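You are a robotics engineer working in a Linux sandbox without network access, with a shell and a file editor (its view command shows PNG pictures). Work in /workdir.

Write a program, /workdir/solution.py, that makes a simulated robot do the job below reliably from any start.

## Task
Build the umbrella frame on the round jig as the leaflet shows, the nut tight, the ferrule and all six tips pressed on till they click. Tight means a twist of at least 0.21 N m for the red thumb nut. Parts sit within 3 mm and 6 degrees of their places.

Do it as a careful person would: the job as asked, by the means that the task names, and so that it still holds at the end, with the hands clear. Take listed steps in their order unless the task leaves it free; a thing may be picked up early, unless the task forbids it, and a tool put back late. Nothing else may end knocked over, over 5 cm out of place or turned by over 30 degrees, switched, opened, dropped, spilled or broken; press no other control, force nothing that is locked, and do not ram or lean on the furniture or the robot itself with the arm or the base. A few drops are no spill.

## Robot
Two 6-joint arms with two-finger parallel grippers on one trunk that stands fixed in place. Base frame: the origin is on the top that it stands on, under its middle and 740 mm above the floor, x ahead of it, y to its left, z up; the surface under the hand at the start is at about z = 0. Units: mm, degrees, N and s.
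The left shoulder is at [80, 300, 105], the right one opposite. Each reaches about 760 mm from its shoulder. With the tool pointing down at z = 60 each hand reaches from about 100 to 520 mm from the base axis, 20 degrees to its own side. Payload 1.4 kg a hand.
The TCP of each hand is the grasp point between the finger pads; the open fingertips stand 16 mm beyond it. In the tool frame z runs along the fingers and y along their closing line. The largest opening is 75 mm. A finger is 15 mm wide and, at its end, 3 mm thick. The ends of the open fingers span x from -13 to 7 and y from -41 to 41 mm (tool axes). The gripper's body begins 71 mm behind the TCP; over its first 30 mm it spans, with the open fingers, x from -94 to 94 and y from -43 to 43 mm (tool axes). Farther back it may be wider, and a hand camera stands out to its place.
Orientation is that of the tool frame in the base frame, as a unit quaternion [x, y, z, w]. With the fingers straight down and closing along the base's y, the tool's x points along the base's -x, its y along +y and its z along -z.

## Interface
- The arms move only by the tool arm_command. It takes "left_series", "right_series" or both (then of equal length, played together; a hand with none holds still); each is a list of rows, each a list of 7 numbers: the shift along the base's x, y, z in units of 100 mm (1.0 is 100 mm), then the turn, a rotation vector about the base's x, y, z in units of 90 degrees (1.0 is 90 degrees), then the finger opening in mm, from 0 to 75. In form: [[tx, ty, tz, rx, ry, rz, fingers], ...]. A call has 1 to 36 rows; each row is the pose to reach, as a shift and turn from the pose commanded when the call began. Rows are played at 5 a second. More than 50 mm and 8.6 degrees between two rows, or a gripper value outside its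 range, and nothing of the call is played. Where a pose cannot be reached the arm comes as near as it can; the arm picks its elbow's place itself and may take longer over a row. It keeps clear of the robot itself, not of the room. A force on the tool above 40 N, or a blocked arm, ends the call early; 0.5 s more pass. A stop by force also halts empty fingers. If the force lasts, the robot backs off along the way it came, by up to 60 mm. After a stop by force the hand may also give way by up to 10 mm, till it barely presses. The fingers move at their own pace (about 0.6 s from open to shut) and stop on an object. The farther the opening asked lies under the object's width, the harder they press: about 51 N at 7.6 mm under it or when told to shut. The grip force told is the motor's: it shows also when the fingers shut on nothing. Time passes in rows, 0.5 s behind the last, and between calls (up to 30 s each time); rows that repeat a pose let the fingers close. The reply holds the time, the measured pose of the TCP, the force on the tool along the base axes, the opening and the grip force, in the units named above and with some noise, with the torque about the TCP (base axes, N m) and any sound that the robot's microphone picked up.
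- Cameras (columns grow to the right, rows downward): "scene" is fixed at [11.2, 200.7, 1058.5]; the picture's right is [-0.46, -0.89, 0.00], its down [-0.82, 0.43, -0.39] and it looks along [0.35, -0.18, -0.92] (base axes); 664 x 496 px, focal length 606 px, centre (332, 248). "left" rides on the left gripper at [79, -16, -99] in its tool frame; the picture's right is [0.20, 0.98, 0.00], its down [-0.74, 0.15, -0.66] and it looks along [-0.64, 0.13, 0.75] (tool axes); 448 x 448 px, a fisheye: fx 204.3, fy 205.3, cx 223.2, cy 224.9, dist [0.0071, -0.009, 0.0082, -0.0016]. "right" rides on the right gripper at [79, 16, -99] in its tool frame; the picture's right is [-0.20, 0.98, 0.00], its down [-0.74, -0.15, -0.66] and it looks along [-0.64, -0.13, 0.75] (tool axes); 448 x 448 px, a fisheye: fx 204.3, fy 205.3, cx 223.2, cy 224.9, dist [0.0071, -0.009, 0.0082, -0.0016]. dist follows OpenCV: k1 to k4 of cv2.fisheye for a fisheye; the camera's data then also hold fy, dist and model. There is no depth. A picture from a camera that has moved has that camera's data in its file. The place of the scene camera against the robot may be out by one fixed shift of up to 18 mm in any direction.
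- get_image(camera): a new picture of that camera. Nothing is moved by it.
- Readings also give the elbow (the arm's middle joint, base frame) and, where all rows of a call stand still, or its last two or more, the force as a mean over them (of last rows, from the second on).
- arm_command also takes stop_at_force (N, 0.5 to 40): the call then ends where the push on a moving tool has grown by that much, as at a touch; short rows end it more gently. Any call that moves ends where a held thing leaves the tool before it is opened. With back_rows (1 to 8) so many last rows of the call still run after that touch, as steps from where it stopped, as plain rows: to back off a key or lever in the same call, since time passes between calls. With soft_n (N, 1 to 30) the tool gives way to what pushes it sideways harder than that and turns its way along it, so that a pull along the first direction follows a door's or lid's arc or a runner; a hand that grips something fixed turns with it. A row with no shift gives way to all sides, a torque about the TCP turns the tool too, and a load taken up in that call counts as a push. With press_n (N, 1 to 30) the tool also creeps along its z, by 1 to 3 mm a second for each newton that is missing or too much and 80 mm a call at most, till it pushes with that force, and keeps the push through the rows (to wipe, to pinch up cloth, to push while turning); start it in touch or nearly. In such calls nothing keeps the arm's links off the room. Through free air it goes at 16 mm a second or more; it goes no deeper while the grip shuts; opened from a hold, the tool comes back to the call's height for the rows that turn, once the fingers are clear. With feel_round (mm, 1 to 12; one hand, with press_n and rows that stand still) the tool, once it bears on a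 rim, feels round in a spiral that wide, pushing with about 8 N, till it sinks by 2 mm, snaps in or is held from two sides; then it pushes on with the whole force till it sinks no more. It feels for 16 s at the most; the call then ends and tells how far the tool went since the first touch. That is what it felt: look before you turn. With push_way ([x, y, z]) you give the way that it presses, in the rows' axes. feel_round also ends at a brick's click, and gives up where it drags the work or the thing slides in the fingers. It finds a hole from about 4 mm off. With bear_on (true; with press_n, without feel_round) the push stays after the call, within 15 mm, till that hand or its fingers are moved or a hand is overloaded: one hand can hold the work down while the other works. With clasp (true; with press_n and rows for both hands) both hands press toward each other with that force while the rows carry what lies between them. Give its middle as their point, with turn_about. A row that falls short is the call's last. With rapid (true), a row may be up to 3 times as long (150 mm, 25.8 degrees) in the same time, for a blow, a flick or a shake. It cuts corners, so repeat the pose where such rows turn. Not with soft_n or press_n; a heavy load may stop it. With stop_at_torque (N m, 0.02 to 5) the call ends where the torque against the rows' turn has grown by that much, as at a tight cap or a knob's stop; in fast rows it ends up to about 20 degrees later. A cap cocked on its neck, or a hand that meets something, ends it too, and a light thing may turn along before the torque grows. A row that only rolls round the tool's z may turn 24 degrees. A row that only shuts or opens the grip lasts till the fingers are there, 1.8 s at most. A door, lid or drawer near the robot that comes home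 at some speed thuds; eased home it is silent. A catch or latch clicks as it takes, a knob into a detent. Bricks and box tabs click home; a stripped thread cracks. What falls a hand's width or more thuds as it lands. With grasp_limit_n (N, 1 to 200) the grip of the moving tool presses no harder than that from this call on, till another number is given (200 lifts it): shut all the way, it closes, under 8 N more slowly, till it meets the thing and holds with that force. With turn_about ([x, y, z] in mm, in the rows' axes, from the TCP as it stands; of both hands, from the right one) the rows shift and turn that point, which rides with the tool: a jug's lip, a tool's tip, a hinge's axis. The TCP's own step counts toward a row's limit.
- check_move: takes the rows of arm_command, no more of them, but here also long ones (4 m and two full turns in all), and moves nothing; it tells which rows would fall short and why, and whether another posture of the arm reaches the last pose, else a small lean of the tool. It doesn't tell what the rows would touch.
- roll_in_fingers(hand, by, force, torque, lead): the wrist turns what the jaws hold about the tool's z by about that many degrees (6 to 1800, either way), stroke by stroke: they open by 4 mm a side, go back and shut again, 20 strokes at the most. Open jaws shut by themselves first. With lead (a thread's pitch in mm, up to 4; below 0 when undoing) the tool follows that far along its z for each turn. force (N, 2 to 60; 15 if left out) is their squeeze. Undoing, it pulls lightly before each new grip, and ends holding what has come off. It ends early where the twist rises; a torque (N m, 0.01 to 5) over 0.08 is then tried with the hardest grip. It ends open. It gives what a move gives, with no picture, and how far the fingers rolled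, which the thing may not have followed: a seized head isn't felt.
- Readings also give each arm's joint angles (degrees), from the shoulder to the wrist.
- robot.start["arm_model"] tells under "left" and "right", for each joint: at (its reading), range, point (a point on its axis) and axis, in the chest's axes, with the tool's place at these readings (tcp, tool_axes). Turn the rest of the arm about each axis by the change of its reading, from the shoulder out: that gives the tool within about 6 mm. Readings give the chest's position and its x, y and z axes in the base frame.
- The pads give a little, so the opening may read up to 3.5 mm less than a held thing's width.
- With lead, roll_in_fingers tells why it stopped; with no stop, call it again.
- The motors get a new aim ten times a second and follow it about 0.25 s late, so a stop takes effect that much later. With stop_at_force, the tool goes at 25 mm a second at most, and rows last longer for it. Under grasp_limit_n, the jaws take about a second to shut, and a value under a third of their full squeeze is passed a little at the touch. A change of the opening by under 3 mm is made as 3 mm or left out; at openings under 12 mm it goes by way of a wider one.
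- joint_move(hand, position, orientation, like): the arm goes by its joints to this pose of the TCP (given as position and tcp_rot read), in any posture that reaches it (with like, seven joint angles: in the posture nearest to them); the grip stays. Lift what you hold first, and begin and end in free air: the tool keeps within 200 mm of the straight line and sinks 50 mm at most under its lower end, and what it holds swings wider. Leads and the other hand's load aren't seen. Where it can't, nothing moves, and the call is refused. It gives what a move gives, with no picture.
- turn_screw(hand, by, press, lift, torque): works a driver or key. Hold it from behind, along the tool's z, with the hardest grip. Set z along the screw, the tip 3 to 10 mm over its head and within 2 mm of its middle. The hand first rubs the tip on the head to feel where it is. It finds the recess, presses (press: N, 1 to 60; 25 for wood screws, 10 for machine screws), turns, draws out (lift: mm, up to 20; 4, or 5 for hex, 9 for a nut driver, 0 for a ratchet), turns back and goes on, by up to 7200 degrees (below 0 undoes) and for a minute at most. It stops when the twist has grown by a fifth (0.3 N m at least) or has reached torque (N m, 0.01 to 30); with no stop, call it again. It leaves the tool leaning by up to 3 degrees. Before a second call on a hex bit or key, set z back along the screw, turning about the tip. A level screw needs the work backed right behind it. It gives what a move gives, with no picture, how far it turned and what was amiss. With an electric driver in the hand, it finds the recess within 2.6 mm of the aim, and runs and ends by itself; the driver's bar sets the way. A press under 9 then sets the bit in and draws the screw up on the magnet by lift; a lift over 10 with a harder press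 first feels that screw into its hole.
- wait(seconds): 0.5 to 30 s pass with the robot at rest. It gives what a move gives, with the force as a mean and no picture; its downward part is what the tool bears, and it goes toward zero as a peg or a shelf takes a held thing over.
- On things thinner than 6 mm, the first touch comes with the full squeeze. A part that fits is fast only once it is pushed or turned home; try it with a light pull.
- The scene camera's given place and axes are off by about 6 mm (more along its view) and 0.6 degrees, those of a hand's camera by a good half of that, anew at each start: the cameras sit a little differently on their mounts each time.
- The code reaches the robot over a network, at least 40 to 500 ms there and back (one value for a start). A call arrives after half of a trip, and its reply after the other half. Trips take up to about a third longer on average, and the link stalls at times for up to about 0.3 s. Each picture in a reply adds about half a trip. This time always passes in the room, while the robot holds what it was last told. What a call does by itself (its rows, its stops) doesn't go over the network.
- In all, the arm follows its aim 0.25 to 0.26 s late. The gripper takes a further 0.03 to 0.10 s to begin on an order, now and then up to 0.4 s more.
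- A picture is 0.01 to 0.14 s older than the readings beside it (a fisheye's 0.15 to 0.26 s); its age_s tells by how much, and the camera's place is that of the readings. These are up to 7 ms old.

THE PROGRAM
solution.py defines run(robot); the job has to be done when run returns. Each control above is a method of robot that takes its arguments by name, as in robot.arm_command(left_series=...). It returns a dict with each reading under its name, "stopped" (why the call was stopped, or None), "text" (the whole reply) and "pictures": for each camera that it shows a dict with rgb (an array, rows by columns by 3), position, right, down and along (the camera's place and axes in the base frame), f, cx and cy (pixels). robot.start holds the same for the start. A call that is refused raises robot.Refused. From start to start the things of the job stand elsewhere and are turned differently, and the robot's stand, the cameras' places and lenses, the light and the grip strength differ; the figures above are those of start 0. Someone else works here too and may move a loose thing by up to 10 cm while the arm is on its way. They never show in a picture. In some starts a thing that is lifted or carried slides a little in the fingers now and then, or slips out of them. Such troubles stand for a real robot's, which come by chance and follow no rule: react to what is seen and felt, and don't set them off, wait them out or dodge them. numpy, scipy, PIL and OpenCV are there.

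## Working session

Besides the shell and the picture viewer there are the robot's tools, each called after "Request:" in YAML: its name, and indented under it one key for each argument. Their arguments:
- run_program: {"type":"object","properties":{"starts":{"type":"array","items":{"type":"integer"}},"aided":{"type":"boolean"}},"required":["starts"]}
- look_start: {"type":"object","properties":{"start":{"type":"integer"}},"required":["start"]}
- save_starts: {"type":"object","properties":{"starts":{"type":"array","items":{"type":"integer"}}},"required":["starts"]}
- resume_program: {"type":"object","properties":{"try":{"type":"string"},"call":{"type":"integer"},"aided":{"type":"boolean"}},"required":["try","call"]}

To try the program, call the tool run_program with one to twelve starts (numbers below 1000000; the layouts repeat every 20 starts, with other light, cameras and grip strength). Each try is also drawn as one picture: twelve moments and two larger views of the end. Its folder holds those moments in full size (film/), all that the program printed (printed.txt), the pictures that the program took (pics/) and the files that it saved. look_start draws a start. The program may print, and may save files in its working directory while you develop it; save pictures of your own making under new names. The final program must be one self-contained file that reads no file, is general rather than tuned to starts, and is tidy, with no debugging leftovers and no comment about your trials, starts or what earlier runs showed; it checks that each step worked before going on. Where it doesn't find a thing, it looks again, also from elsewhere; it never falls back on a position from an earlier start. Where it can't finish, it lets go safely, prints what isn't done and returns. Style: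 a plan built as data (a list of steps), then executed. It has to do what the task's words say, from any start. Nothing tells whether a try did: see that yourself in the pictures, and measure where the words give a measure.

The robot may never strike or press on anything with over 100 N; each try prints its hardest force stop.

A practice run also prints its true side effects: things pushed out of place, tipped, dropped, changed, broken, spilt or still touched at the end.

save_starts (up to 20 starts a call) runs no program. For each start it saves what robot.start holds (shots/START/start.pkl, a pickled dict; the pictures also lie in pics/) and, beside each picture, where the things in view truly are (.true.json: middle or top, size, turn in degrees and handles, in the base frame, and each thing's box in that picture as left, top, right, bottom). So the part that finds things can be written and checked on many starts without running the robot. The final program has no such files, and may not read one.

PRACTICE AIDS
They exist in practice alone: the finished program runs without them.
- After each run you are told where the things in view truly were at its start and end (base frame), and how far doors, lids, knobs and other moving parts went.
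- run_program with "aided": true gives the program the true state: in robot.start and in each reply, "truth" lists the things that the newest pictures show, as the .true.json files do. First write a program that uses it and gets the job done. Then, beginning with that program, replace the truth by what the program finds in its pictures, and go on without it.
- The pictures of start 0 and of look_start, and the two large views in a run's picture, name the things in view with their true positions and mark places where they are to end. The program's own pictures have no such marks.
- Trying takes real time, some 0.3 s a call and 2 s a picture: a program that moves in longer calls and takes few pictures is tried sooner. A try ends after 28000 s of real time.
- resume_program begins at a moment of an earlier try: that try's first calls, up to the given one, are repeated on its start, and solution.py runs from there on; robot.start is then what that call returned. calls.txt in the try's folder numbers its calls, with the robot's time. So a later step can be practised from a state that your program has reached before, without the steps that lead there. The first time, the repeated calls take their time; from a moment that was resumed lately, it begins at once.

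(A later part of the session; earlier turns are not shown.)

```bash
cd /workdir; cat p5_see.py
```

```text
from p4_arm import *


# ---------------------------------------------------------------- finding things

# Lowest and highest brightness, redness and blueness against the table (logarithms), and the softness of these bounds.
COLOURS = {"black": [(-9, -0.22, 0.03), (-0.7, 0.02, 0.35), (0.3, 0.1, 0.12)],
           "blue": [(-9, -9, 0.4), (9, -0.25, 9), (1, 0.15, 0.2)],
           "cream": [(0.4, -0.12, -0.3), (9, 0.04, -0.06), (0.8, 0.1, 0.15)],
           "green": [(-9, -9, -0.15), (9, -0.25, 0.2), (1, 0.12, 0.1)],
           "red": [(-9, 0.55, -0.3), (9, 9, 0.3), (1, 0.25, 0.2)],
           "white": [(0.25, -0.2, 0.1), (9, 0, 0.3), (0.5, 0.1, 0.1)],
           "wood": [(-1.5, 0.1, -0.45), (0.1, 0.3, -0.13), (0.2, 0.1, 0.12)],
           "yellow": [(-9, -0.1, -9), (9, 0.35, -0.7), (1, 0.15, 0.3)]}


def grid(low, high, step, height=0.0):
    x, y = np.meshgrid(*(np.arange(a, b, step) for a, b in zip(low, high)), indexing="ij")
    return np.stack([x, y, np.full_like(x, height, float)], -1)


def view_quality(picture, points, blockers=()):
    """How well the picture shows these points; zero where it does not."""
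    eye = picture.world()[:3, 3]
    far = length(points - eye)
    steep = (eye[2] - points[..., 2]) / far
    seen = picture.inside(picture.project(points), 4) & (steep > 0.3) & (far < 520)
    for body in [*picture.robot, *blockers]:
        seen[seen] = ~body.hides(eye, points[seen], 2.5)
    return seen * (steep * 200 / np.maximum(far, 150)) ** 2


def tinted(picture, colour):
    """For each pixel, how much it has that colour."""
    if picture.tints is None:
        points = grid((0, -560), (700, 560), 14)
        weights = view_quality(picture, points)
        logs = np.log(picture.rgb.astype(np.float32) + 4)
        tints = np.stack([logs.mean(2), logs[..., 0] - logs[..., 1], logs[..., 2] - logs[..., 1]], -1)
        u, v = picture.project(points[weights > 0]).astype(int).T
        picture.tints = tints - np.median(tints[v, u] if len(u) > 20 else tints.reshape(-1, 3), 0)
    low, high, soft = np.array(COLOURS[colour], np.float32)
    return np.clip(1 - np.maximum(low - picture.tints, picture.tints - high) / soft, 0, 1).prod(2)


def chart(pictures, colour, low, high, step, height, blockers):
    """A map of a colour on a level plane: the sums over the pictures of its share times weight, and of the weight."""
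    points, coarse = grid(low, high, step, height), grid(np.add(low, step), np.add(high, step), 3 * step, height)
    total, weights = np.zeros((2,) + points.shape[:2], np.float32)
    for picture in pictures:
        weight = view_quality(picture, coarse, blockers).repeat(3, 0).repeat(3, 1)[:len(points), :points.shape[1]] ** 2
        pixels = np.zeros(points.shape[:2] + (2,), np.float32)
        pixels[weight > 0] = picture.project(points[weight > 0])
        total += weight * cv2.remap(tinted(picture, colour), pixels[..., 0], pixels[..., 1], cv2.INTER_LINEAR)
        weights += weight
    return total, weights


def footprint(shape, T, bore, step):
    """Masks of a shape from above and of the ground around it."""
    half = int(length(place(T, shape.points)[:, :2]).max() / step + 9 / step) + 2
    cells = grid([-half * step] * 2, [(half + 0.5) * step] * 2, step, -50)
    gaps = np.full(cells.shape[:2], np.inf)
    for points in shape.corners:
        edges = ConvexHull(place(T, points)[:, :2]).equations
        gaps = np.minimum(gaps, (cells[..., :2] @ edges[:, :2].T + edges[:, 2]).max(2))
    hole = length(cells[..., :2]) < bore
    return ((gaps < 0) & ~hole).astype(np.float32), ((gaps > 1.5) & (gaps < 8) | hole).astype(np.float32)


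def suspects(kind, rest, pictures, low, high, floor, blockers, yaws=None):
    """Poses at which the colours suggest a thing of this kind, each with its score, the likeliest first."""
    extent = place(rest, kind.shape.points)
    size = np.ptp(extent, axis=0)
    step = 4.0 if size[:2].min() > 55 else 2.0
    height = floor + size[2] * (0.95 if kind.bore else 0.6 if step < 4 else 0.4)
    area = np.subtract(low, size[0] / 2 + 10), np.add(high, size[0] / 2 + 10)
    total, weights = chart(pictures, kind.colour, *area, step, height, blockers)
    upright = abs(rest[2, 2]) > 0.9
    if upright and not kind.fold:
        yaws = [0]
    else:
        yaws = np.arange(*(yaws or (0, 360 / kind.fold if upright else 360)), min(20, 600 / size[0]))
    scores = []
    for yaw in yaws:
        means = [cv2.filter2D(total, -1, mask, borderType=cv2.BORDER_CONSTANT)
                 / (cv2.filter2D(weights, -1, mask, borderType=cv2.BORDER_CONSTANT) + 0.004 * mask.sum())
                 for mask in footprint(kind.shape, spin(Z, yaw) @ rest, kind.bore, step)]
        scores.append(means[0] - means[1])
    best, score, places = np.argmax(scores, 0), np.max(scores, 0), grid(*area, step, floor)
    likely = (score > 0.15) & ((places[..., :2] >= low) & (places[..., :2] <= high)).all(2)
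    best, score, places = best[likely], score[likely], places[likely]
    for body in blockers:
        probes = place(inverse(body.world()), places + 3 * Z)
        score[body.shape.distance(probes, np.zeros(len(probes)), 10) < 1.5] = 0
    while score.any():
        i = score.argmax()
        yield score[i], pose(places[i]) @ spin(Z, yaws[best[i]]) @ rest
        along = abs((places - places[i]) @ spin(Z, yaws[best[i]])[:3, :2])
        score[(along < size[:2] * 0.7 + 4).all(1)] = 0


def fit_on_top(part, picture, blockers, spread=(4, 4, 0.7, 0.3, 0.3, 8)):
    """Fits a thing that rests on a level top to one picture. Returns how well it matches."""
    stance = Frame(pose(part.middle()))
    part.hang(stance)
    sight = Sight(picture, part, [*picture.robot, *blockers])
    fit([sight], {stance: spread}, (6, 4, 2, 2))
    part.hang(None)
    return sight.match


AROUND = sorted(itertools.product(range(-12, 13, 6), repeat=2), key=length)


def find_on_top(part, picture, blockers):
    """Measures a resting part from close by; where that matches poorly, starting from places around it, too."""
    known, tries = part.pose, []
    for offset in AROUND:
        part.pose = shift(*offset) @ known
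        match = fit_on_top(part, picture, blockers, (3, 3, min(part.radius / 15, 2), 0.3, 0.3, 3))
        tries.append((match - 0.005 * length(offset), part.pose))
        if match > 0.9:
            break
    match, T = max(tries, key=lambda entry: entry[0])
    part.pose = T if match > 0.5 else known
    return match > 0.5


def best_views(pictures, point, blockers, count):
    quality = np.array([view_quality(picture, point[None], blockers)[0] for picture in pictures])
    return [pictures[i] for i in np.argsort(-quality)[:count] if quality[i] > 0.3 * quality.max()]


def confirm(kind, T, pictures, blockers, either_way=True):
    """The part near pose T that suits the best views, and how well it does."""
    tries = [(0, Part(kind, T))]
    middle = tries[0][1].middle()
    views = best_views(pictures, middle, blockers, 3)
    for turn in (0, 180)[:2 if either_way and not tries[0][1].upright() else 1] if views else ():
        parts = [Part(kind, pose(middle) @ spin(Z, turn) @ pose(-middle) @ T) for _ in views]
        matches = [fit_on_top(part, view, blockers) for part, view in zip(parts, views)]
        tries.append((np.mean(sorted(matches)[-2:]), parts[int(np.argmax(matches * 0.9 ** np.arange(len(views))))]))
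    return max(tries, key=lambda entry: entry[0])


def candidates(kind, pictures, blockers, low=(10, -540), high=(700, 540), floor=0.0, yaws=None, count=4):
    """Parts of that kind in the pictures, each with its match, the likeliest first."""
    found = [(score, *confirm(kind, T, pictures, blockers, yaws is None)) for score, T in
             itertools.islice(suspects(kind, kind.rest, pictures, low, high, floor, blockers, yaws), count)]
    return [entry[1:] for entry in sorted(found, key=lambda entry: -entry[0] * entry[1] ** 2)]


def find_leaflet(jig, pictures):
    tries, shape = [], leaflet_shape()
    for x, y in itertools.product((155, 175, 195), range(-140, 141, 35)):
        leaflet = Body(shape, shift(*jig.pose[:2, 3] + [x, y]))
        sights = [Sight(picture, leaflet, [picture.parent, jig]) for picture in pictures]
        fit(sights, {leaflet: (10, 25, 0.01, 0.01, 0.01, 2)}, (12, 7, 4))
        tries.append((np.mean([sight.match for sight in sights]), leaflet))
    return max(tries, key=lambda entry: entry[0])


def find_jig(picture, shape, yaws):
    """The jig as one picture shows it, with the share of its edges that were found."""
    total, weights = chart([picture], "green", (100, -400), (600, 300), 4.0, 9, ())
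    radius = length(grid((-136, -136), (137, 137), 4.0))
    score = cv2.filter2D((total / (weights + 1e-9) - 0.4) * (weights > 0), -1,
                         (radius < 118) * 1.0 - (radius > 118) * (radius < 135), borderType=cv2.BORDER_CONSTANT)
    centre = grid((100, -400), (600, 300), 4.0)[np.unravel_index(score.argmax(), score.shape)]
    tries = []
    for yaw in yaws:
        jig = Body(shape, pose(centre) @ spin(Z, yaw))
        sight = Sight(picture, jig, [picture.parent])
        fit([sight], {jig: pose_spread(12, 3)}, (15, 11, 8, 5, 3, 2))
        tries.append((sight.match, jig))
    return max(tries, key=lambda entry: entry[0])


def viewpoints(arm, target, distance, elevation=75.0, turn=None, lean=0.0):
    """Joint angles that show the target from about that distance and elevation, the best first.
    `turn` is the camera's heading against the arm's, and `lean` tilts the hand sideways."""
    turns, tilts, above, scale = (a.ravel() for a in np.meshgrid(
        np.arange(-110, 111, 10.0), np.arange(-30, 61, 7.5), (8, 18, 28, 38), (0.8, 0.9, 1, 1.15, 1.3, 1.5)))
    tools = spin(Z, heading(target - arm.shoulder) + turns) @ spin(Y, -tilts) @ spin(X, lean) @ spin(Y, 180)
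    rays = (tools @ arm.mount @ spin(X, above))[:, :3, 2]
    tools[:, :3, 3] = target - rays * (distance * scale)[:, None] - (tools @ arm.mount)[:, :3, 3]
    q = arm.backward(tools)
    cost = (((np.degrees(np.arcsin(-rays[:, 2])) - elevation) / 15) ** 2 + ((scale - 1) / 0.2) ** 2
            + ((above - 25) / 15) ** 2 + (length(q - arm.goal) / 120 if turn is None else ((turns - turn) / 15) ** 2))
    order = np.flatnonzero(arm.slack(q) > 5)
    return q[order[np.argsort(cost[order])]]


def side_views(arm, target):
    """Joint angles of any kind that show the target from aside, the nearest views first."""
    turns, tilts, leans, around, off, far = np.random.default_rng(0).uniform(
        (-120, -20, -45, 0, 0, 130), (120, 80, 45, 360, 1, 330), (24000, 6)).T
    tools = spin(Z, heading(target - arm.shoulder) + turns) @ spin(Y, -tilts) @ spin(X, leans) @ spin(Y, 180)
    sight_lines = (arm.mount @ spin(Z, around) @ spin(X, 52 * np.sqrt(off)))[:, :3, 2:3]
    rays = (tools[:, :3, :3] @ sight_lines)[..., 0]
    tools[:, :3, 3] = target - rays * far[:, None] - (tools @ arm.mount)[:, :3, 3]
    q = arm.backward(tools)
    past_fingers = angle_between(sight_lines[..., 0], -arm.mount[:3, 3] * [1, 1, 0.3]) > 45
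    order = np.flatnonzero((arm.slack(q) > 5) & (abs(rays[:, 2] + 0.65) < 0.27) & past_fingers)
    return q[order[np.argsort(far[order])]]


def clear_ones(cell, arm, postures, gap=18):
    for batch in np.array_split(postures, len(postures) // 60 + 1)[:50] if len(postures) else ():
        yield from batch[cell.clearance(arm, batch, arm.opening) > gap]


# ---------------------------------------------------------------- calibration

MOUNT_SPREAD = pose_spread(0.4, 0.25)


def find_mount(arm, pictures):
    """Where the camera sits on the hand, from the outlines of the open fingers."""
    tries = []
    for start in [(0, 0, 0), (0, 5, 0), (0, -5, 0), (4, 0, 3), (-4, 0, -3)]:
        mount, fingers = Frame(shift(*start) @ arm.mount), Body(finger_outlines(75), np.eye(4))
        sights = [Sight(picture.copy(np.eye(4), mount), fingers) for picture in pictures]
        fit(sights, {mount: pose_spread(4, 0.3)}, (10, 6, 3, 2))
        tries.append((np.mean([sight.match for sight in sights]), mount.pose))
    match, mount = max(tries, key=lambda entry: entry[0])
    if match < 0.6:
        raise Setback(f"the {arm.name} camera does not show the fingers")
    return mount


def calibrate(cell, jig, samples):
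    """Fits the trunk's lean, the arms' errors and the jig's place to the samples,
    each a picture with the jig's pose in its camera's frame."""
    data = []
    for arm in cell.arms:
        own = [picture for picture in samples if picture.arm is arm]
        if own:
            q = np.array([picture.joints for picture in own])
            data.append((arm, q, error_terms(arm.side, q), inverse(np.array([samples[picture] for picture in own]))))

    def unpack(x):
        return (jig.pose @ shift(x[0], x[1]) @ spin(Z, x[2]), trunk_pose(TRUNK_GUESS + x[3:5] * TRUNK_SPREAD),
                [(ERROR_GUESS + y[6:] * ERROR_SPREAD, entry[0].seen_mount @ nudge(y[:6] * MOUNT_SPREAD))
                 for y, entry in zip(x[5:].reshape(len(data), -1), data)])

    def residuals(x):
        jig_pose, trunk, arms = unpack(x)
        misses = [motion(inverse(jig_pose @ cameras) @ trunk @ forward(arm.side, q + terms @ errors) @ mount)
                  for (errors, mount), (arm, q, terms, cameras) in zip(arms, data)]
        return np.r_[(np.concatenate(misses) / pose_spread(0.5, 0.12)).ravel(), x[3:] * 0.7]

    start = np.zeros(5 + len(data) * (6 + len(ERROR_GUESS)))
    rough = least_squares(residuals, start, max_nfev=10).x
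    result = least_squares(residuals, rough, loss="soft_l1", f_scale=2, max_nfev=20)
    jig.pose, cell.trunk, arms = unpack(result.x)
    for (errors, mount), (arm, *_) in zip(arms, data):
        arm.goal = arm.goal + error_terms(arm.side, arm.goal) @ (errors - arm.errors)
        arm.errors, arm.mount = errors, mount
    for arm in cell.arms:
        arm.sense()
    for picture in cell.pictures:
        arm = picture.arm
        picture.pose, picture.parent.pose = arm.mount, arm.forward(arm.true_joints(picture.joints))
        picture.tints = None
    return result


def rise(arm):
    """Lifts the hand straight off the things around it, tilting it as far as the arm needs."""
    start = arm.aim()
    for tilt in range(10, 50, 2):
        top = shift(z=200 - start[2, 3]) @ start @ spin(Y, -tilt)
        if arm.slack(arm.backward(top)) > 8:
            return arm.glide(top, mm=20)
    raise Setback(f"the {arm.name} arm cannot rise")


def park(arm):
    """Takes the arm out of the way; the other one goes first if it bars the way."""
    if abs(arm.goal - PARKED).max() > 3:
        try:
            arm.travel(PARKED)
        except Setback:
            arm.cell.other(arm).travel(PARKED)
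            arm.travel(PARKED)


def look_at(cell, arm, target, distance, **how):
    """A picture of the target, or None if the arm has no view of it."""
    q = next(clear_ones(cell, arm, viewpoints(arm, np.asarray(target, float), distance, **how)), None)
    if q is not None:
        arm.travel(q)
        cell.pictures.append(arm.picture())
        return cell.pictures[-1]


JIG_VIEWS = [(0, 55, 0, 330), (-60, 55, 0, 290), (-25, 45, 20, 300), (25, 70, -20, 290), (65, 55, 0, 290), (0, 40, 0, 300)]
TABLE_VIEWS = [(130, 100), (250, 380), (480, 380), (560, 230), (300, 170)]


def survey(cell):
    unknown = Shape().solid(corners((-20, 800), (-800, 800), (0, 45))).solid(corners((180, 520), (-280, 200), (0, 125)))
    unknown.solid(corners((320, 520), (170, 520), (0, 155)))
    unknown.solid(np.r_[corners((460, 800), (-400, 300), (0,)), corners((590, 800), (-400, 300), (320,))])
    unknown = Body(unknown, np.eye(4))
    for arm in cell.arms:
        if arm.aim()[2, 3] < 180:
            rise(arm)
    cell.unseen = [unknown]
    for arm in cell.arms:
        park(arm)
    jig, samples = Body(jig_shape(), shift(350, -40)), {}
    for arm in cell.right, cell.left:
        for turn, elevation, lean, distance in JIG_VIEWS:
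            picture = look_at(cell, arm, jig.pose[:3, 3] + 30 * Z, distance, elevation=elevation, turn=turn, lean=lean)
            if picture:
                yaws = heading(jig.pose[:, 0]) + np.array([-4, 0, 4]) if samples else np.arange(0, 60, 5)
                match, seen = find_jig(picture, jig.shape, yaws)
                if not samples:
                    jig.pose = shift(*seen.pose[:2, 3]) @ spin(Z, heading(seen.pose[:, 0]))
                if match > 0.8:
                    samples[picture] = inverse(picture.world()) @ seen.pose
                    calibrate(cell, jig, samples)
        arm.seen_mount = find_mount(arm, [picture for picture in cell.pictures if picture.arm is arm])
        calibrate(cell, jig, samples)
        for x, y in TABLE_VIEWS:
            look_at(cell, arm, (x, -arm.side * y, 0), 280)
        park(arm)
    return jig, samples


def refine_calibration(cell, jig, samples):
    for picture in cell.pictures:
        seen = Body(jig.shape, jig.pose)
        sight = Sight(picture, seen, [picture.parent])
        if sight.select({}) > 300 and picture.inside(picture.project(jig.pose[:3, 3]), 70):
            fit([sight], {seen: pose_spread(5, 1)}, (6, 4, 2, 2))
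            if sight.match > 0.8:
                samples[picture] = inverse(picture.world()) @ seen.pose
    return calibrate(cell, jig, samples)


# ---------------------------------------------------------------- taking stock

SURE = 0.78
SEARCH_SPOTS = [(x, s * y, 0) for y in (130, 400) for x in (200, 400, 580) for s in (1, -1)]


def look(cell, target, distance, **how):
    """A picture of the target, as a list, by the arm that has the better view of it."""
    target = np.asarray(target, float)
    for arm in sorted(cell.arms, key=lambda arm: abs(length(arm.shoulder - target) - 330)):
        park(cell.other(arm))
        picture = look_at(cell, arm, target, distance, **how)
        if picture:
            return [picture]
    return []


def search(cell, kind, pictures, spots=SEARCH_SPOTS, sure=SURE, **where):
    """Adds a thing of that kind to the known bodies. If the pictures do not show one, the arms look at the spots."""
    for spot in [None, *spots]:
        pictures = pictures if spot is None else look(cell, spot, 270)
        for match, part in candidates(kind, pictures, cell.bodies, **where)[:2]:
            if 0.45 < match < sure:
                closer = look(cell, part.middle(), 140 + part.radius)
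                match, part = confirm(kind, part.pose, closer, cell.bodies, "yaws" not in where)
            if match >= sure:
                cell.bodies.append(part)
                return part
    raise Setback(f"the {kind.name} was not found")


STOCK = {SHAFT: 1, RIB: 6, TIP: 6, WASHER: 1, NUT: 1, CROWN: 1, SPACER: 1, COVER: 1, RUNNER: 1, FERRULE: 1}


def missing(cell, kind):
    things = [*cell.bodies, *(arm.load for arm in cell.arms)]
    return STOCK.get(kind, 1) - sum(isinstance(thing, Part) and thing.kind is kind for thing in things)


def over(rack, point):
    low, high = rack.shape.bounds
    point = place(inverse(rack.pose), point)
    return ((point > low) & (point < high))[:2].all()


def take_stock(cell, pictures, spots=()):
    """Finds the racks and the parts whose places are not known, looking first at the spots if need be."""
    spots = [*spots, *SEARCH_SPOTS]
    for kind, yaws in (RIB_RACK, (-90, 90)), (TIP_RACK, (-180, 0)):
        if missing(cell, kind):
            search(cell, kind, pictures, spots, sure=0.65, yaws=yaws, count=2)
    rib_rack, tip_rack = *cell.loose(RIB_RACK), *cell.loose(TIP_RACK)
    if missing(cell, SHAFT):
        cell.bodies.append(Part(SHAFT, tip_rack.pose @ shift(z=10)))
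    for rack, kind, floor, turn in (rib_rack, RIB, 16, -90), (tip_rack, TIP, 10, 90):
        box, yaw = place(rack.pose, rack.shape.points)[:, :2], heading(rack.pose[:, 0]) + turn
        for along in None, 0, -70, 70:
            if missing(cell, kind):
                views = pictures if along is None else look(cell, rack.middle() + along * rack.pose[:3, 0], 200)
                found = candidates(kind, views, cell.bodies, box.min(0), box.max(0), floor, (yaw - 4, yaw + 9), 7)
                found = [part for match, part in found if match > 0.5 and over(rack, part.middle())]
                cell.bodies += found[:missing(cell, kind)]
    for kind in STOCK:
        for _ in range(missing(cell, kind)):
            search(cell, kind, pictures, spots)


def follow_rack(cell, rack):
    """Measures a rack anew, as it may have been pushed, and forgets what lay on it. Returns the pictures taken."""
    pictures, middle, yaw = look(cell, rack.middle(), 250), rack.middle()[:2], heading(rack.pose[:, 0])
    for part in cell.loose(rack.kind, *STOCK):
        if over(rack, part.middle()):
            cell.bodies.remove(part)
    found = candidates(rack.kind, pictures, cell.bodies, middle - 110, middle + 110, yaws=(yaw - 40, yaw + 40), count=2)
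    cell.bodies.append(next((moved for match, moved in found if match > 0.55), rack))
    return pictures


def look_again(cell, spot):
    """Looks over the table around a spot, forgets what is no longer in its place and finds it again."""
    pictures = [picture for turn in (-40, 40) for picture in look(cell, spot, 260, turn=turn)]
    for rack in cell.loose(RIB_RACK, TIP_RACK):
        if over(rack, spot):
            pictures += follow_rack(cell, rack)
    for part in cell.loose(*STOCK):
        others = [body for body in cell.bodies if body is not part]
        if length(part.middle() - spot) < 60 + part.radius and confirm(part.kind, part.pose, pictures, others, False)[0] < 0.6:
            cell.bodies.remove(part)
    take_stock(cell, pictures, [spot + (x, y, 0) for x, y in ((-70, 0), (0, 70), (0, -70), (70, 0))])
```

```bash
cd /workdir; cat p6_plan.py; cat t7.py tdev.py t8.py
```

```text
from p5_see import *


# ---------------------------------------------------------------- choosing grips

PAD = grid((-6, 2), (6.1, 16.1), 0.5).reshape(-1, 3)[:, [0, 2, 1]]
SPARE_OPENING, SPARE_HEIGHT = 12.0, 1.5
REGRIP_COST, ROUGH_COST, BLIND_COST, SHUN_COST = 5.0, 6.0, 4.0, 8.0


def pinch(tilt, depth):
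    """The tool's pose about a point that it grips, tilted, with its fingers reaching `depth` below that point."""
    T = spin(Y, 180 - tilt)
    level = place(T, np.concatenate(finger_edges(0, 1)))[:, 2].min() + depth
    pad = place(T, PAD)
    return shift(-pad[np.argsort(abs(pad[:, 2] - level))[:20], 0].mean(), 0, -level) @ T


def grips(part):
    """Poses of the tool on the part as it rests now, in the part's frame, and what each costs."""
    T, poses, costs = part.world(), [], []
    yaws = [heading(T[:, 0]) + 90] if part.upright() else heading(part.axis()) + np.array([0, 180])
    for rank, point in enumerate(place(T, part.kind.holds)):
        for yaw, tilt in itertools.product(yaws, np.arange(-42, 73, 6)):
            depth = min(point[2] - part.heights()[0] - part.kind.rails - SPARE_HEIGHT, 7)
            poses.append(inverse(T) @ pose(point) @ spin(Z, yaw) @ pinch(tilt, depth))
            costs.append((tilt / 35) ** 2 + 0.3 * rank)
    return np.array(poses), np.array(costs)


class Berth:
    """Where a part is taken from or brought to: its pose, the turns that leave it the same there,
    the straight way that leads out, and the force that it takes to go in."""

    def __init__(self, kind, pose, turns, way, force=0.0):
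        self.kind, self.pose, self.turns, self.way, self.force = kind, pose, turns, way, force
        self.width, self.rough, self.sighted = kind.width, False, None

    @classmethod
    def on_top(cls, part):
        rise = 30 + max(0, part.heights()[1] - place(part.world(), part.kind.holds)[:, 2].min())
        berth = cls(part.kind, part.world(), part.kind.turns if part.upright() else np.eye(4)[None], rise * Z)
        berth.sighted = part.middle()
        return berth

    @classmethod
    def last_resorts(cls, part):
        """Berths for taking a short lying part with the hand askew or leaning sideways, so that the part turns in the grip."""
        T, leans = part.world(), np.array([0] if part.kind.rails else [-16, -8, 0, 8, 16])
        axes = pose(place(T, part.kind.holds[0])) @ spin(Z, heading(part.axis()))
        manners = [(combine(spin(Z, [-20, -10, 0, 10, 20]), shift(z=0.16 * abs(leans)) @ spin(X, leans)), part.kind.width),
                   (spin(Z, np.arange(-90, 90, 10)), length(np.ptp(part.shape.points, axis=0)[1:]))]
        for turns, width in manners[:2 if part.heights()[0] < 5 else 1] if part.radius < 25 and not part.upright() else ():
            berth = cls.on_top(part)
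            berth.turns, berth.width, berth.rough = inverse(T) @ axes @ turns @ inverse(axes) @ T, width, True
            yield berth

    def postures(self, arm, tools):
        """The joint angles along the way for each of the tool's poses, and what they cost."""
        shares = np.linspace(3 / length(self.way), 1, 2 + int(length(self.way) / 18))
        q = arm.backward(pose(shares[:, None] * self.way)[:, None] @ tools)
        room = arm.slack(q).min(0)
        cost = (np.maximum(22 - room, 0) / 10) ** 2 + (length(tools[:, :3, 3] - arm.shoulder) / 500) ** 2
        cost += (q[0, :, 5] / 110) ** 2 + ((q[0, :, 4] - 90) / 70) ** 2
        cost += SHUN_COST * sum(np.exp(-(length(q - bad).min(0) / 30) ** 2) for bad in arm.shunned)
        fine = (room > 4) & (abs(np.diff(q, axis=0)).max((0, 2)) < 30)
        if self.force and fine.any():
            reserve = arm.strength(q[0, fine], self.pose[:3, 3], -unit(self.way)) / self.force
            cost[fine] += np.where(reserve > 1.15, (np.maximum(1.8 - reserve, 0) / 0.25) ** 2, np.inf)
        return q, np.where(fine, cost, np.inf)

    def crowding(self, cell, arm, q, bodies):
        """What it costs that the open hand comes near to things in these postures, or that they block its view."""
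        gaps = cell.gaps(arm, q.reshape(-1, 6), self.width + SPARE_OPENING, bodies=[*bodies, Part(self.kind, self.pose)])
        fingers, rest = gaps.reshape(2, len(q), -1).min(1)
        cost = np.where((fingers > 2) & (rest > 5), (np.maximum(14 - rest, 0) / 6) ** 2, np.inf)
        if self.sighted is not None:
            eyes = (arm.forward(q[-1]) @ arm.mount)[:, :3, 3]
            near = [body for body in bodies if length(body.middle() - self.sighted) < body.radius + 120]
            cost += BLIND_COST * np.any([body.hides(self.sighted, eyes, 3) for body in near], 0)
        return cost

    def costs(self, cell, arm, holds, bodies):
        """For each hold, the cost of the best turn and that turn. It is infinite where none is clear and in reach."""
        q, cost = self.postures(arm, combine(self.pose, self.turns, holds))
        pending = np.isfinite(cost)
        while True:
            turn = cost.reshape(len(self.turns), -1).argmin(0)
            best = turn * len(holds) + np.arange(len(holds))
            index = best[pending[best]]
            if not len(index):
                return cost[best], self.turns[turn]
            cost[index] += self.crowding(cell, arm, q[:, index], bodies)
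            pending[index] = False


def offers(cell, berth, holds, bodies, among=None):
    """The costs and turns at a berth, by arm and hold; `among` tells which of these are worth trying."""
    costs, turns = np.full((2, len(holds)), np.inf), np.zeros((2, len(holds), 4, 4))
    for i, arm in enumerate(cell.arms):
        index = np.arange(len(holds)) if among is None else np.flatnonzero(among[i])
        if len(index):
            costs[i, index], turns[i, index] = berth.costs(cell, arm, holds[index], bodies)
    return costs, turns


def best_tool(cell, berth, holds, bodies):
    """The arm and the pose of its tool that best serve at a berth."""
    costs, turns = offers(cell, berth, holds, bodies)
    i = np.unravel_index(costs.argmin(), costs.shape)
    if np.isinf(costs[i]):
        raise Setback(f"no hand gets at the {berth.kind.name}")
    return cell.arms[i[0]], berth.pose @ turns[i] @ holds[i[1]]


def take_cost(cell, part, later):
    """What the best plain grip on a resting part costs once the later things are there, too."""
    holds, costs = grips(part)
    return (offers(cell, Berth.on_top(part), holds, [body for body in [*cell.bodies, *later] if body is not part])[0] + costs).min()


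def free_places(cell, part, bodies):
    """Poses in which the part could rest on the table as it does now, the handier ones first."""
    random = np.random.default_rng(0)
    x, y, yaws = random.uniform((110, -480, 0), (480, 480, 360), (4000, 3)).T
    order = np.argsort(np.hypot(x - 260, y / 2) + random.uniform(0, 120, len(x)))
    poses = (shift(x, y) @ spin(Z, yaws) @ shift(*-part.middle()[:2], -part.heights()[0]) @ part.world())[order]
    for body in cell.stand, *bodies:
        points = place(inverse(body.world()) @ poses, part.kind.balls[::2, :3]).reshape(-1, 3)
        poses = poses[body.shape.distance(points, np.zeros(len(points)), 25).reshape(len(poses), -1).min(1, initial=25) > 20]
    return poses[length(poses[:, :2, 3] - cell.jig.pose[:2, 3]) > 150]


Carry = collections.namedtuple("Carry", "cost part arm hold source take_turn berth put_turn")


class Errand:
    """The ways to take a resting part and bring it to a berth. `later` are the things that will
    have been mounted by the time that it goes there."""

    def __init__(self, cell, part, source, berth, later):
        self.cell, self.part, self.source, self.berth = cell, part, source, berth
        self.holds, self.hold_costs = grips(part)
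        bodies = [body for body in cell.bodies if body is not part]
        self.bodies = [*bodies, *later]
        self.take, self.take_turns = offers(cell, self.source, self.holds, bodies)
        self.put, self.put_turns = offers(cell, berth, self.holds, self.bodies)
        self.take += self.hold_costs + source.rough * ROUGH_COST
        self.least_staged = self.take.min() + REGRIP_COST + (self.hold_costs + self.put).min() + 3

    def carry(self, goal, costs, turns, further):
        i = np.unravel_index((self.take + costs).argmin(), costs.shape)
        return Carry(self.take[i] + costs[i] + further, self.part, self.cell.arms[i[0]], self.holds[i[1]],
                     self.source, self.take_turns[i], goal, turns[i])

    def direct(self):
        return self.carry(self.berth, self.put, self.put_turns, np.inf if self.source.rough else 0)

    def staged(self):
        """Carries to places on the table from where another grip or hand brings the part to the berth."""
        for T in free_places(self.cell, self.part, self.bodies)[:300]:
            stage = Berth.on_top(Part(self.part.kind, T))
            stage.width = self.source.width
            costs, turns = offers(self.cell, stage, self.holds, self.bodies, np.isfinite(self.take) | np.isfinite(self.put))
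            carry = self.carry(stage, costs, turns, REGRIP_COST + (costs + self.hold_costs + self.put).min())
            if np.isfinite(carry.cost):
                yield carry


def plan_carry(cell, parts, berth, direct=True, stages=True, later=()):
    """The best way to bring one of the parts to the berth; or, if it needs a new grip, to a place on the table."""
    errands = [Errand(cell, part, source, berth, later) for part in parts
               for source in [Berth.on_top(part), *(Berth.last_resorts(part) if stages else ())]]
    if not errands:
        raise Setback(f"no loose {berth.kind.name} is known")
    best = min((errand.direct() for errand in errands), key=lambda carry: carry.cost)
    best = best if direct else best._replace(cost=np.inf)
    for errand in sorted(errands, key=lambda errand: errand.least_staged)[:3] if stages else ():
        if errand.least_staged < best.cost:
            best = min([best, *itertools.islice(errand.staged(), 20)], key=lambda carry: carry.cost)
    return best
def trouble(cell,step,e):
    import traceback
    say('SETBACK',step.name,CALLS[0],e)
    if not isinstance(e,Setback): say(traceback.format_exc())
    dump('fail%d.pkl'%CALLS[0],dict(cell=cell,calls=CALLS[0]))
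def finished(cell,step):
    pics,cell.pictures=cell.pictures,[]
    dump(step.name.replace(' ','')+'.pkl',dict(cell=cell,calls=CALLS[0])); say('DONE',step.name,CALLS[0],cell.readings['clock'])
_run=run
def run(robot):
    begin(robot); t=time.time(); c=time.process_time()
    del PLAN[STOP or 99:]
    try: _run(robot)
    finally: dump('pics.pkl',PICS); dump('log.pkl',LOG); print('real %d cpu %d'%(time.time()-t,time.process_time()-c))
import pickle,time,io,sys,os
_OUT=[None]
def say(*a,**k): print(*a,flush=True,file=_OUT[0],**k)
class _P(pickle.Pickler):
    def persistent_id(s,o):
        if isinstance(o,Kind): return ('kind',o.name)
        if isinstance(o,type) and globals().get(o.__name__) is o and o.__name__ not in ('Rotation','ConvexHull'): return ('class',o.__name__)
        if type(o).__name__=='function' and globals().get(o.__name__) is o: return ('class',o.__name__)
        if isinstance(o,Shape):
            for v in list(globals().values()):
                if isinstance(v,Kind) and v.shape is o: return ('shape',v.name)
        if o is _ROBOT[0]: return ('robot',)
_ROBOT=[object()]; CALLS=[0]; LOG=[]
def dump(name,obj):
    for p in PICS: p.tints=None
    with open(name,'wb') as f: _P(f).dump(obj)
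def undump(name,robot=None):
    kinds={v.name:v for v in globals().values() if isinstance(v,Kind)}
    class U(pickle.Unpickler):
        def persistent_load(s,p): return kinds[p[1]] if p[0]=='kind' else kinds[p[1]].shape if p[0]=='shape' else globals()[p[1]] if p[0]=='class' else robot
    with open(name,'rb') as f: return U(f).load()
_call=Cell.call
def _counted(self,control,**a):
    CALLS[0]+=1
    r=_call(self,control,**a)
    if r.get('truth'): TRUTH[0]=r['truth']['things'] if isinstance(r['truth'],dict) else r['truth']
    LOG.append((CALLS[0],control,{k:v for k,v in a.items()},{k:v for k,v in r.items() if k!='pictures'}))
    return r
Cell.call=_counted
PICS=[]
_picture=Arm.picture
def _kept(self):
    p=_picture(self); p.call=CALLS[0]; PICS.append(p); return p
Arm.picture=_kept
def begin(robot):
    cv2.setNumThreads(1); np.set_printoptions(precision=2,suppress=True,linewidth=170); _ROBOT[0]=robot; _OUT[0]=open('say.txt','w')
def resume(robot,path):
    st=undump(path,robot); CALLS[0]=st['calls']; st['cell'].readings={**st['cell'].readings,**robot.start}
    for a in st['cell'].arms:
        if not hasattr(a,'lens'): a.claims=[]; a.lens=Picture(pickle.load(open('/workdir/shots/0/start.pkl','rb'))['pictures'][a.name],np.eye(4))
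        if robot and length((a.read_pose()-a.commanded)[:3,3])>15: a.restart(); a.sense(); a.opening=a.width
    return st
TRUTH=[[]]
def true_note(f):
    T=TRUTH[0]; hub=[t for t in T if t['name'] in ('white crown','umbrella shaft')]
    c=[t for t in T if f.part.kind.name in t['name'] and t['centre'][2]>50]
    if not hub or not c: return ''
    h=np.mean([t['centre'][:2] for t in hub],0); m=inverse(f.cell.jig.pose)@np.r_[f.part.middle(),1]; a=heading(f.part.middle()-f.cell.jig.pose[:3,3])
    t=min(c,key=lambda t:abs(wrap(heading(np.array(t['centre'][:2])-h)-a))+abs(t['centre'][2]-m[2])); d=np.array(t['centre'][:2])-h
    return 'true-mine r %.1f z %.1f tilt %d'%(length(d)-length(m[:2]),t['centre'][2]-m[2],t['tilt'])
_ALL=[['rib','tip','cover'],['rib','tip','washer'],['rib','tip','nut'],['rib','tip','ferrule'],['spacer','tip'],['runner','rib'],['crown','tip','ferrule'],['shaft','rib'],
      ['spacer','rib','nut'],['tip','tip','ferrule'],['rib','rib','tip'],['crown','runner']]
TODO=[]; _SKIP={}; _RND=None
_run7=run
def run(robot):
    global _RND
    m=re.search(r'start(\d+)$',os.getcwd()); n=int(m[1]) if m else int(robot.start['pictures']['scene']['rgb'].sum())
    _RND=np.random.default_rng(n); TODO.extend(_ALL[n%12]); _SKIP.update(rib=_RND.integers(0,5),tip=_RND.integers(0,5)); print(TODO)
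    _run7(robot)
_travel=Arm.travel
def _dropping(self,q):
    k=self.load and self.load.kind.name
    if k in TODO:
        if _SKIP.get(k,0)>0: _SKIP[k]-=1
        else:
            TODO.remove(k); _SKIP[k]=1
            rows=self.rows_through(self.cell.route(self,q)); n=max(1,int(len(rows)*_RND.uniform()))
            self.play(rows[:n]); self.grip(self.width+10); self.grip(0)
            print('DROPPED',k,self.hand.pose[:3,3].round()); say('DROPPED',k,self.hand.pose[:3,3])
            raise Setback('the held thing left the tool')
    _travel(self,q)
Arm.travel=_dropping
```

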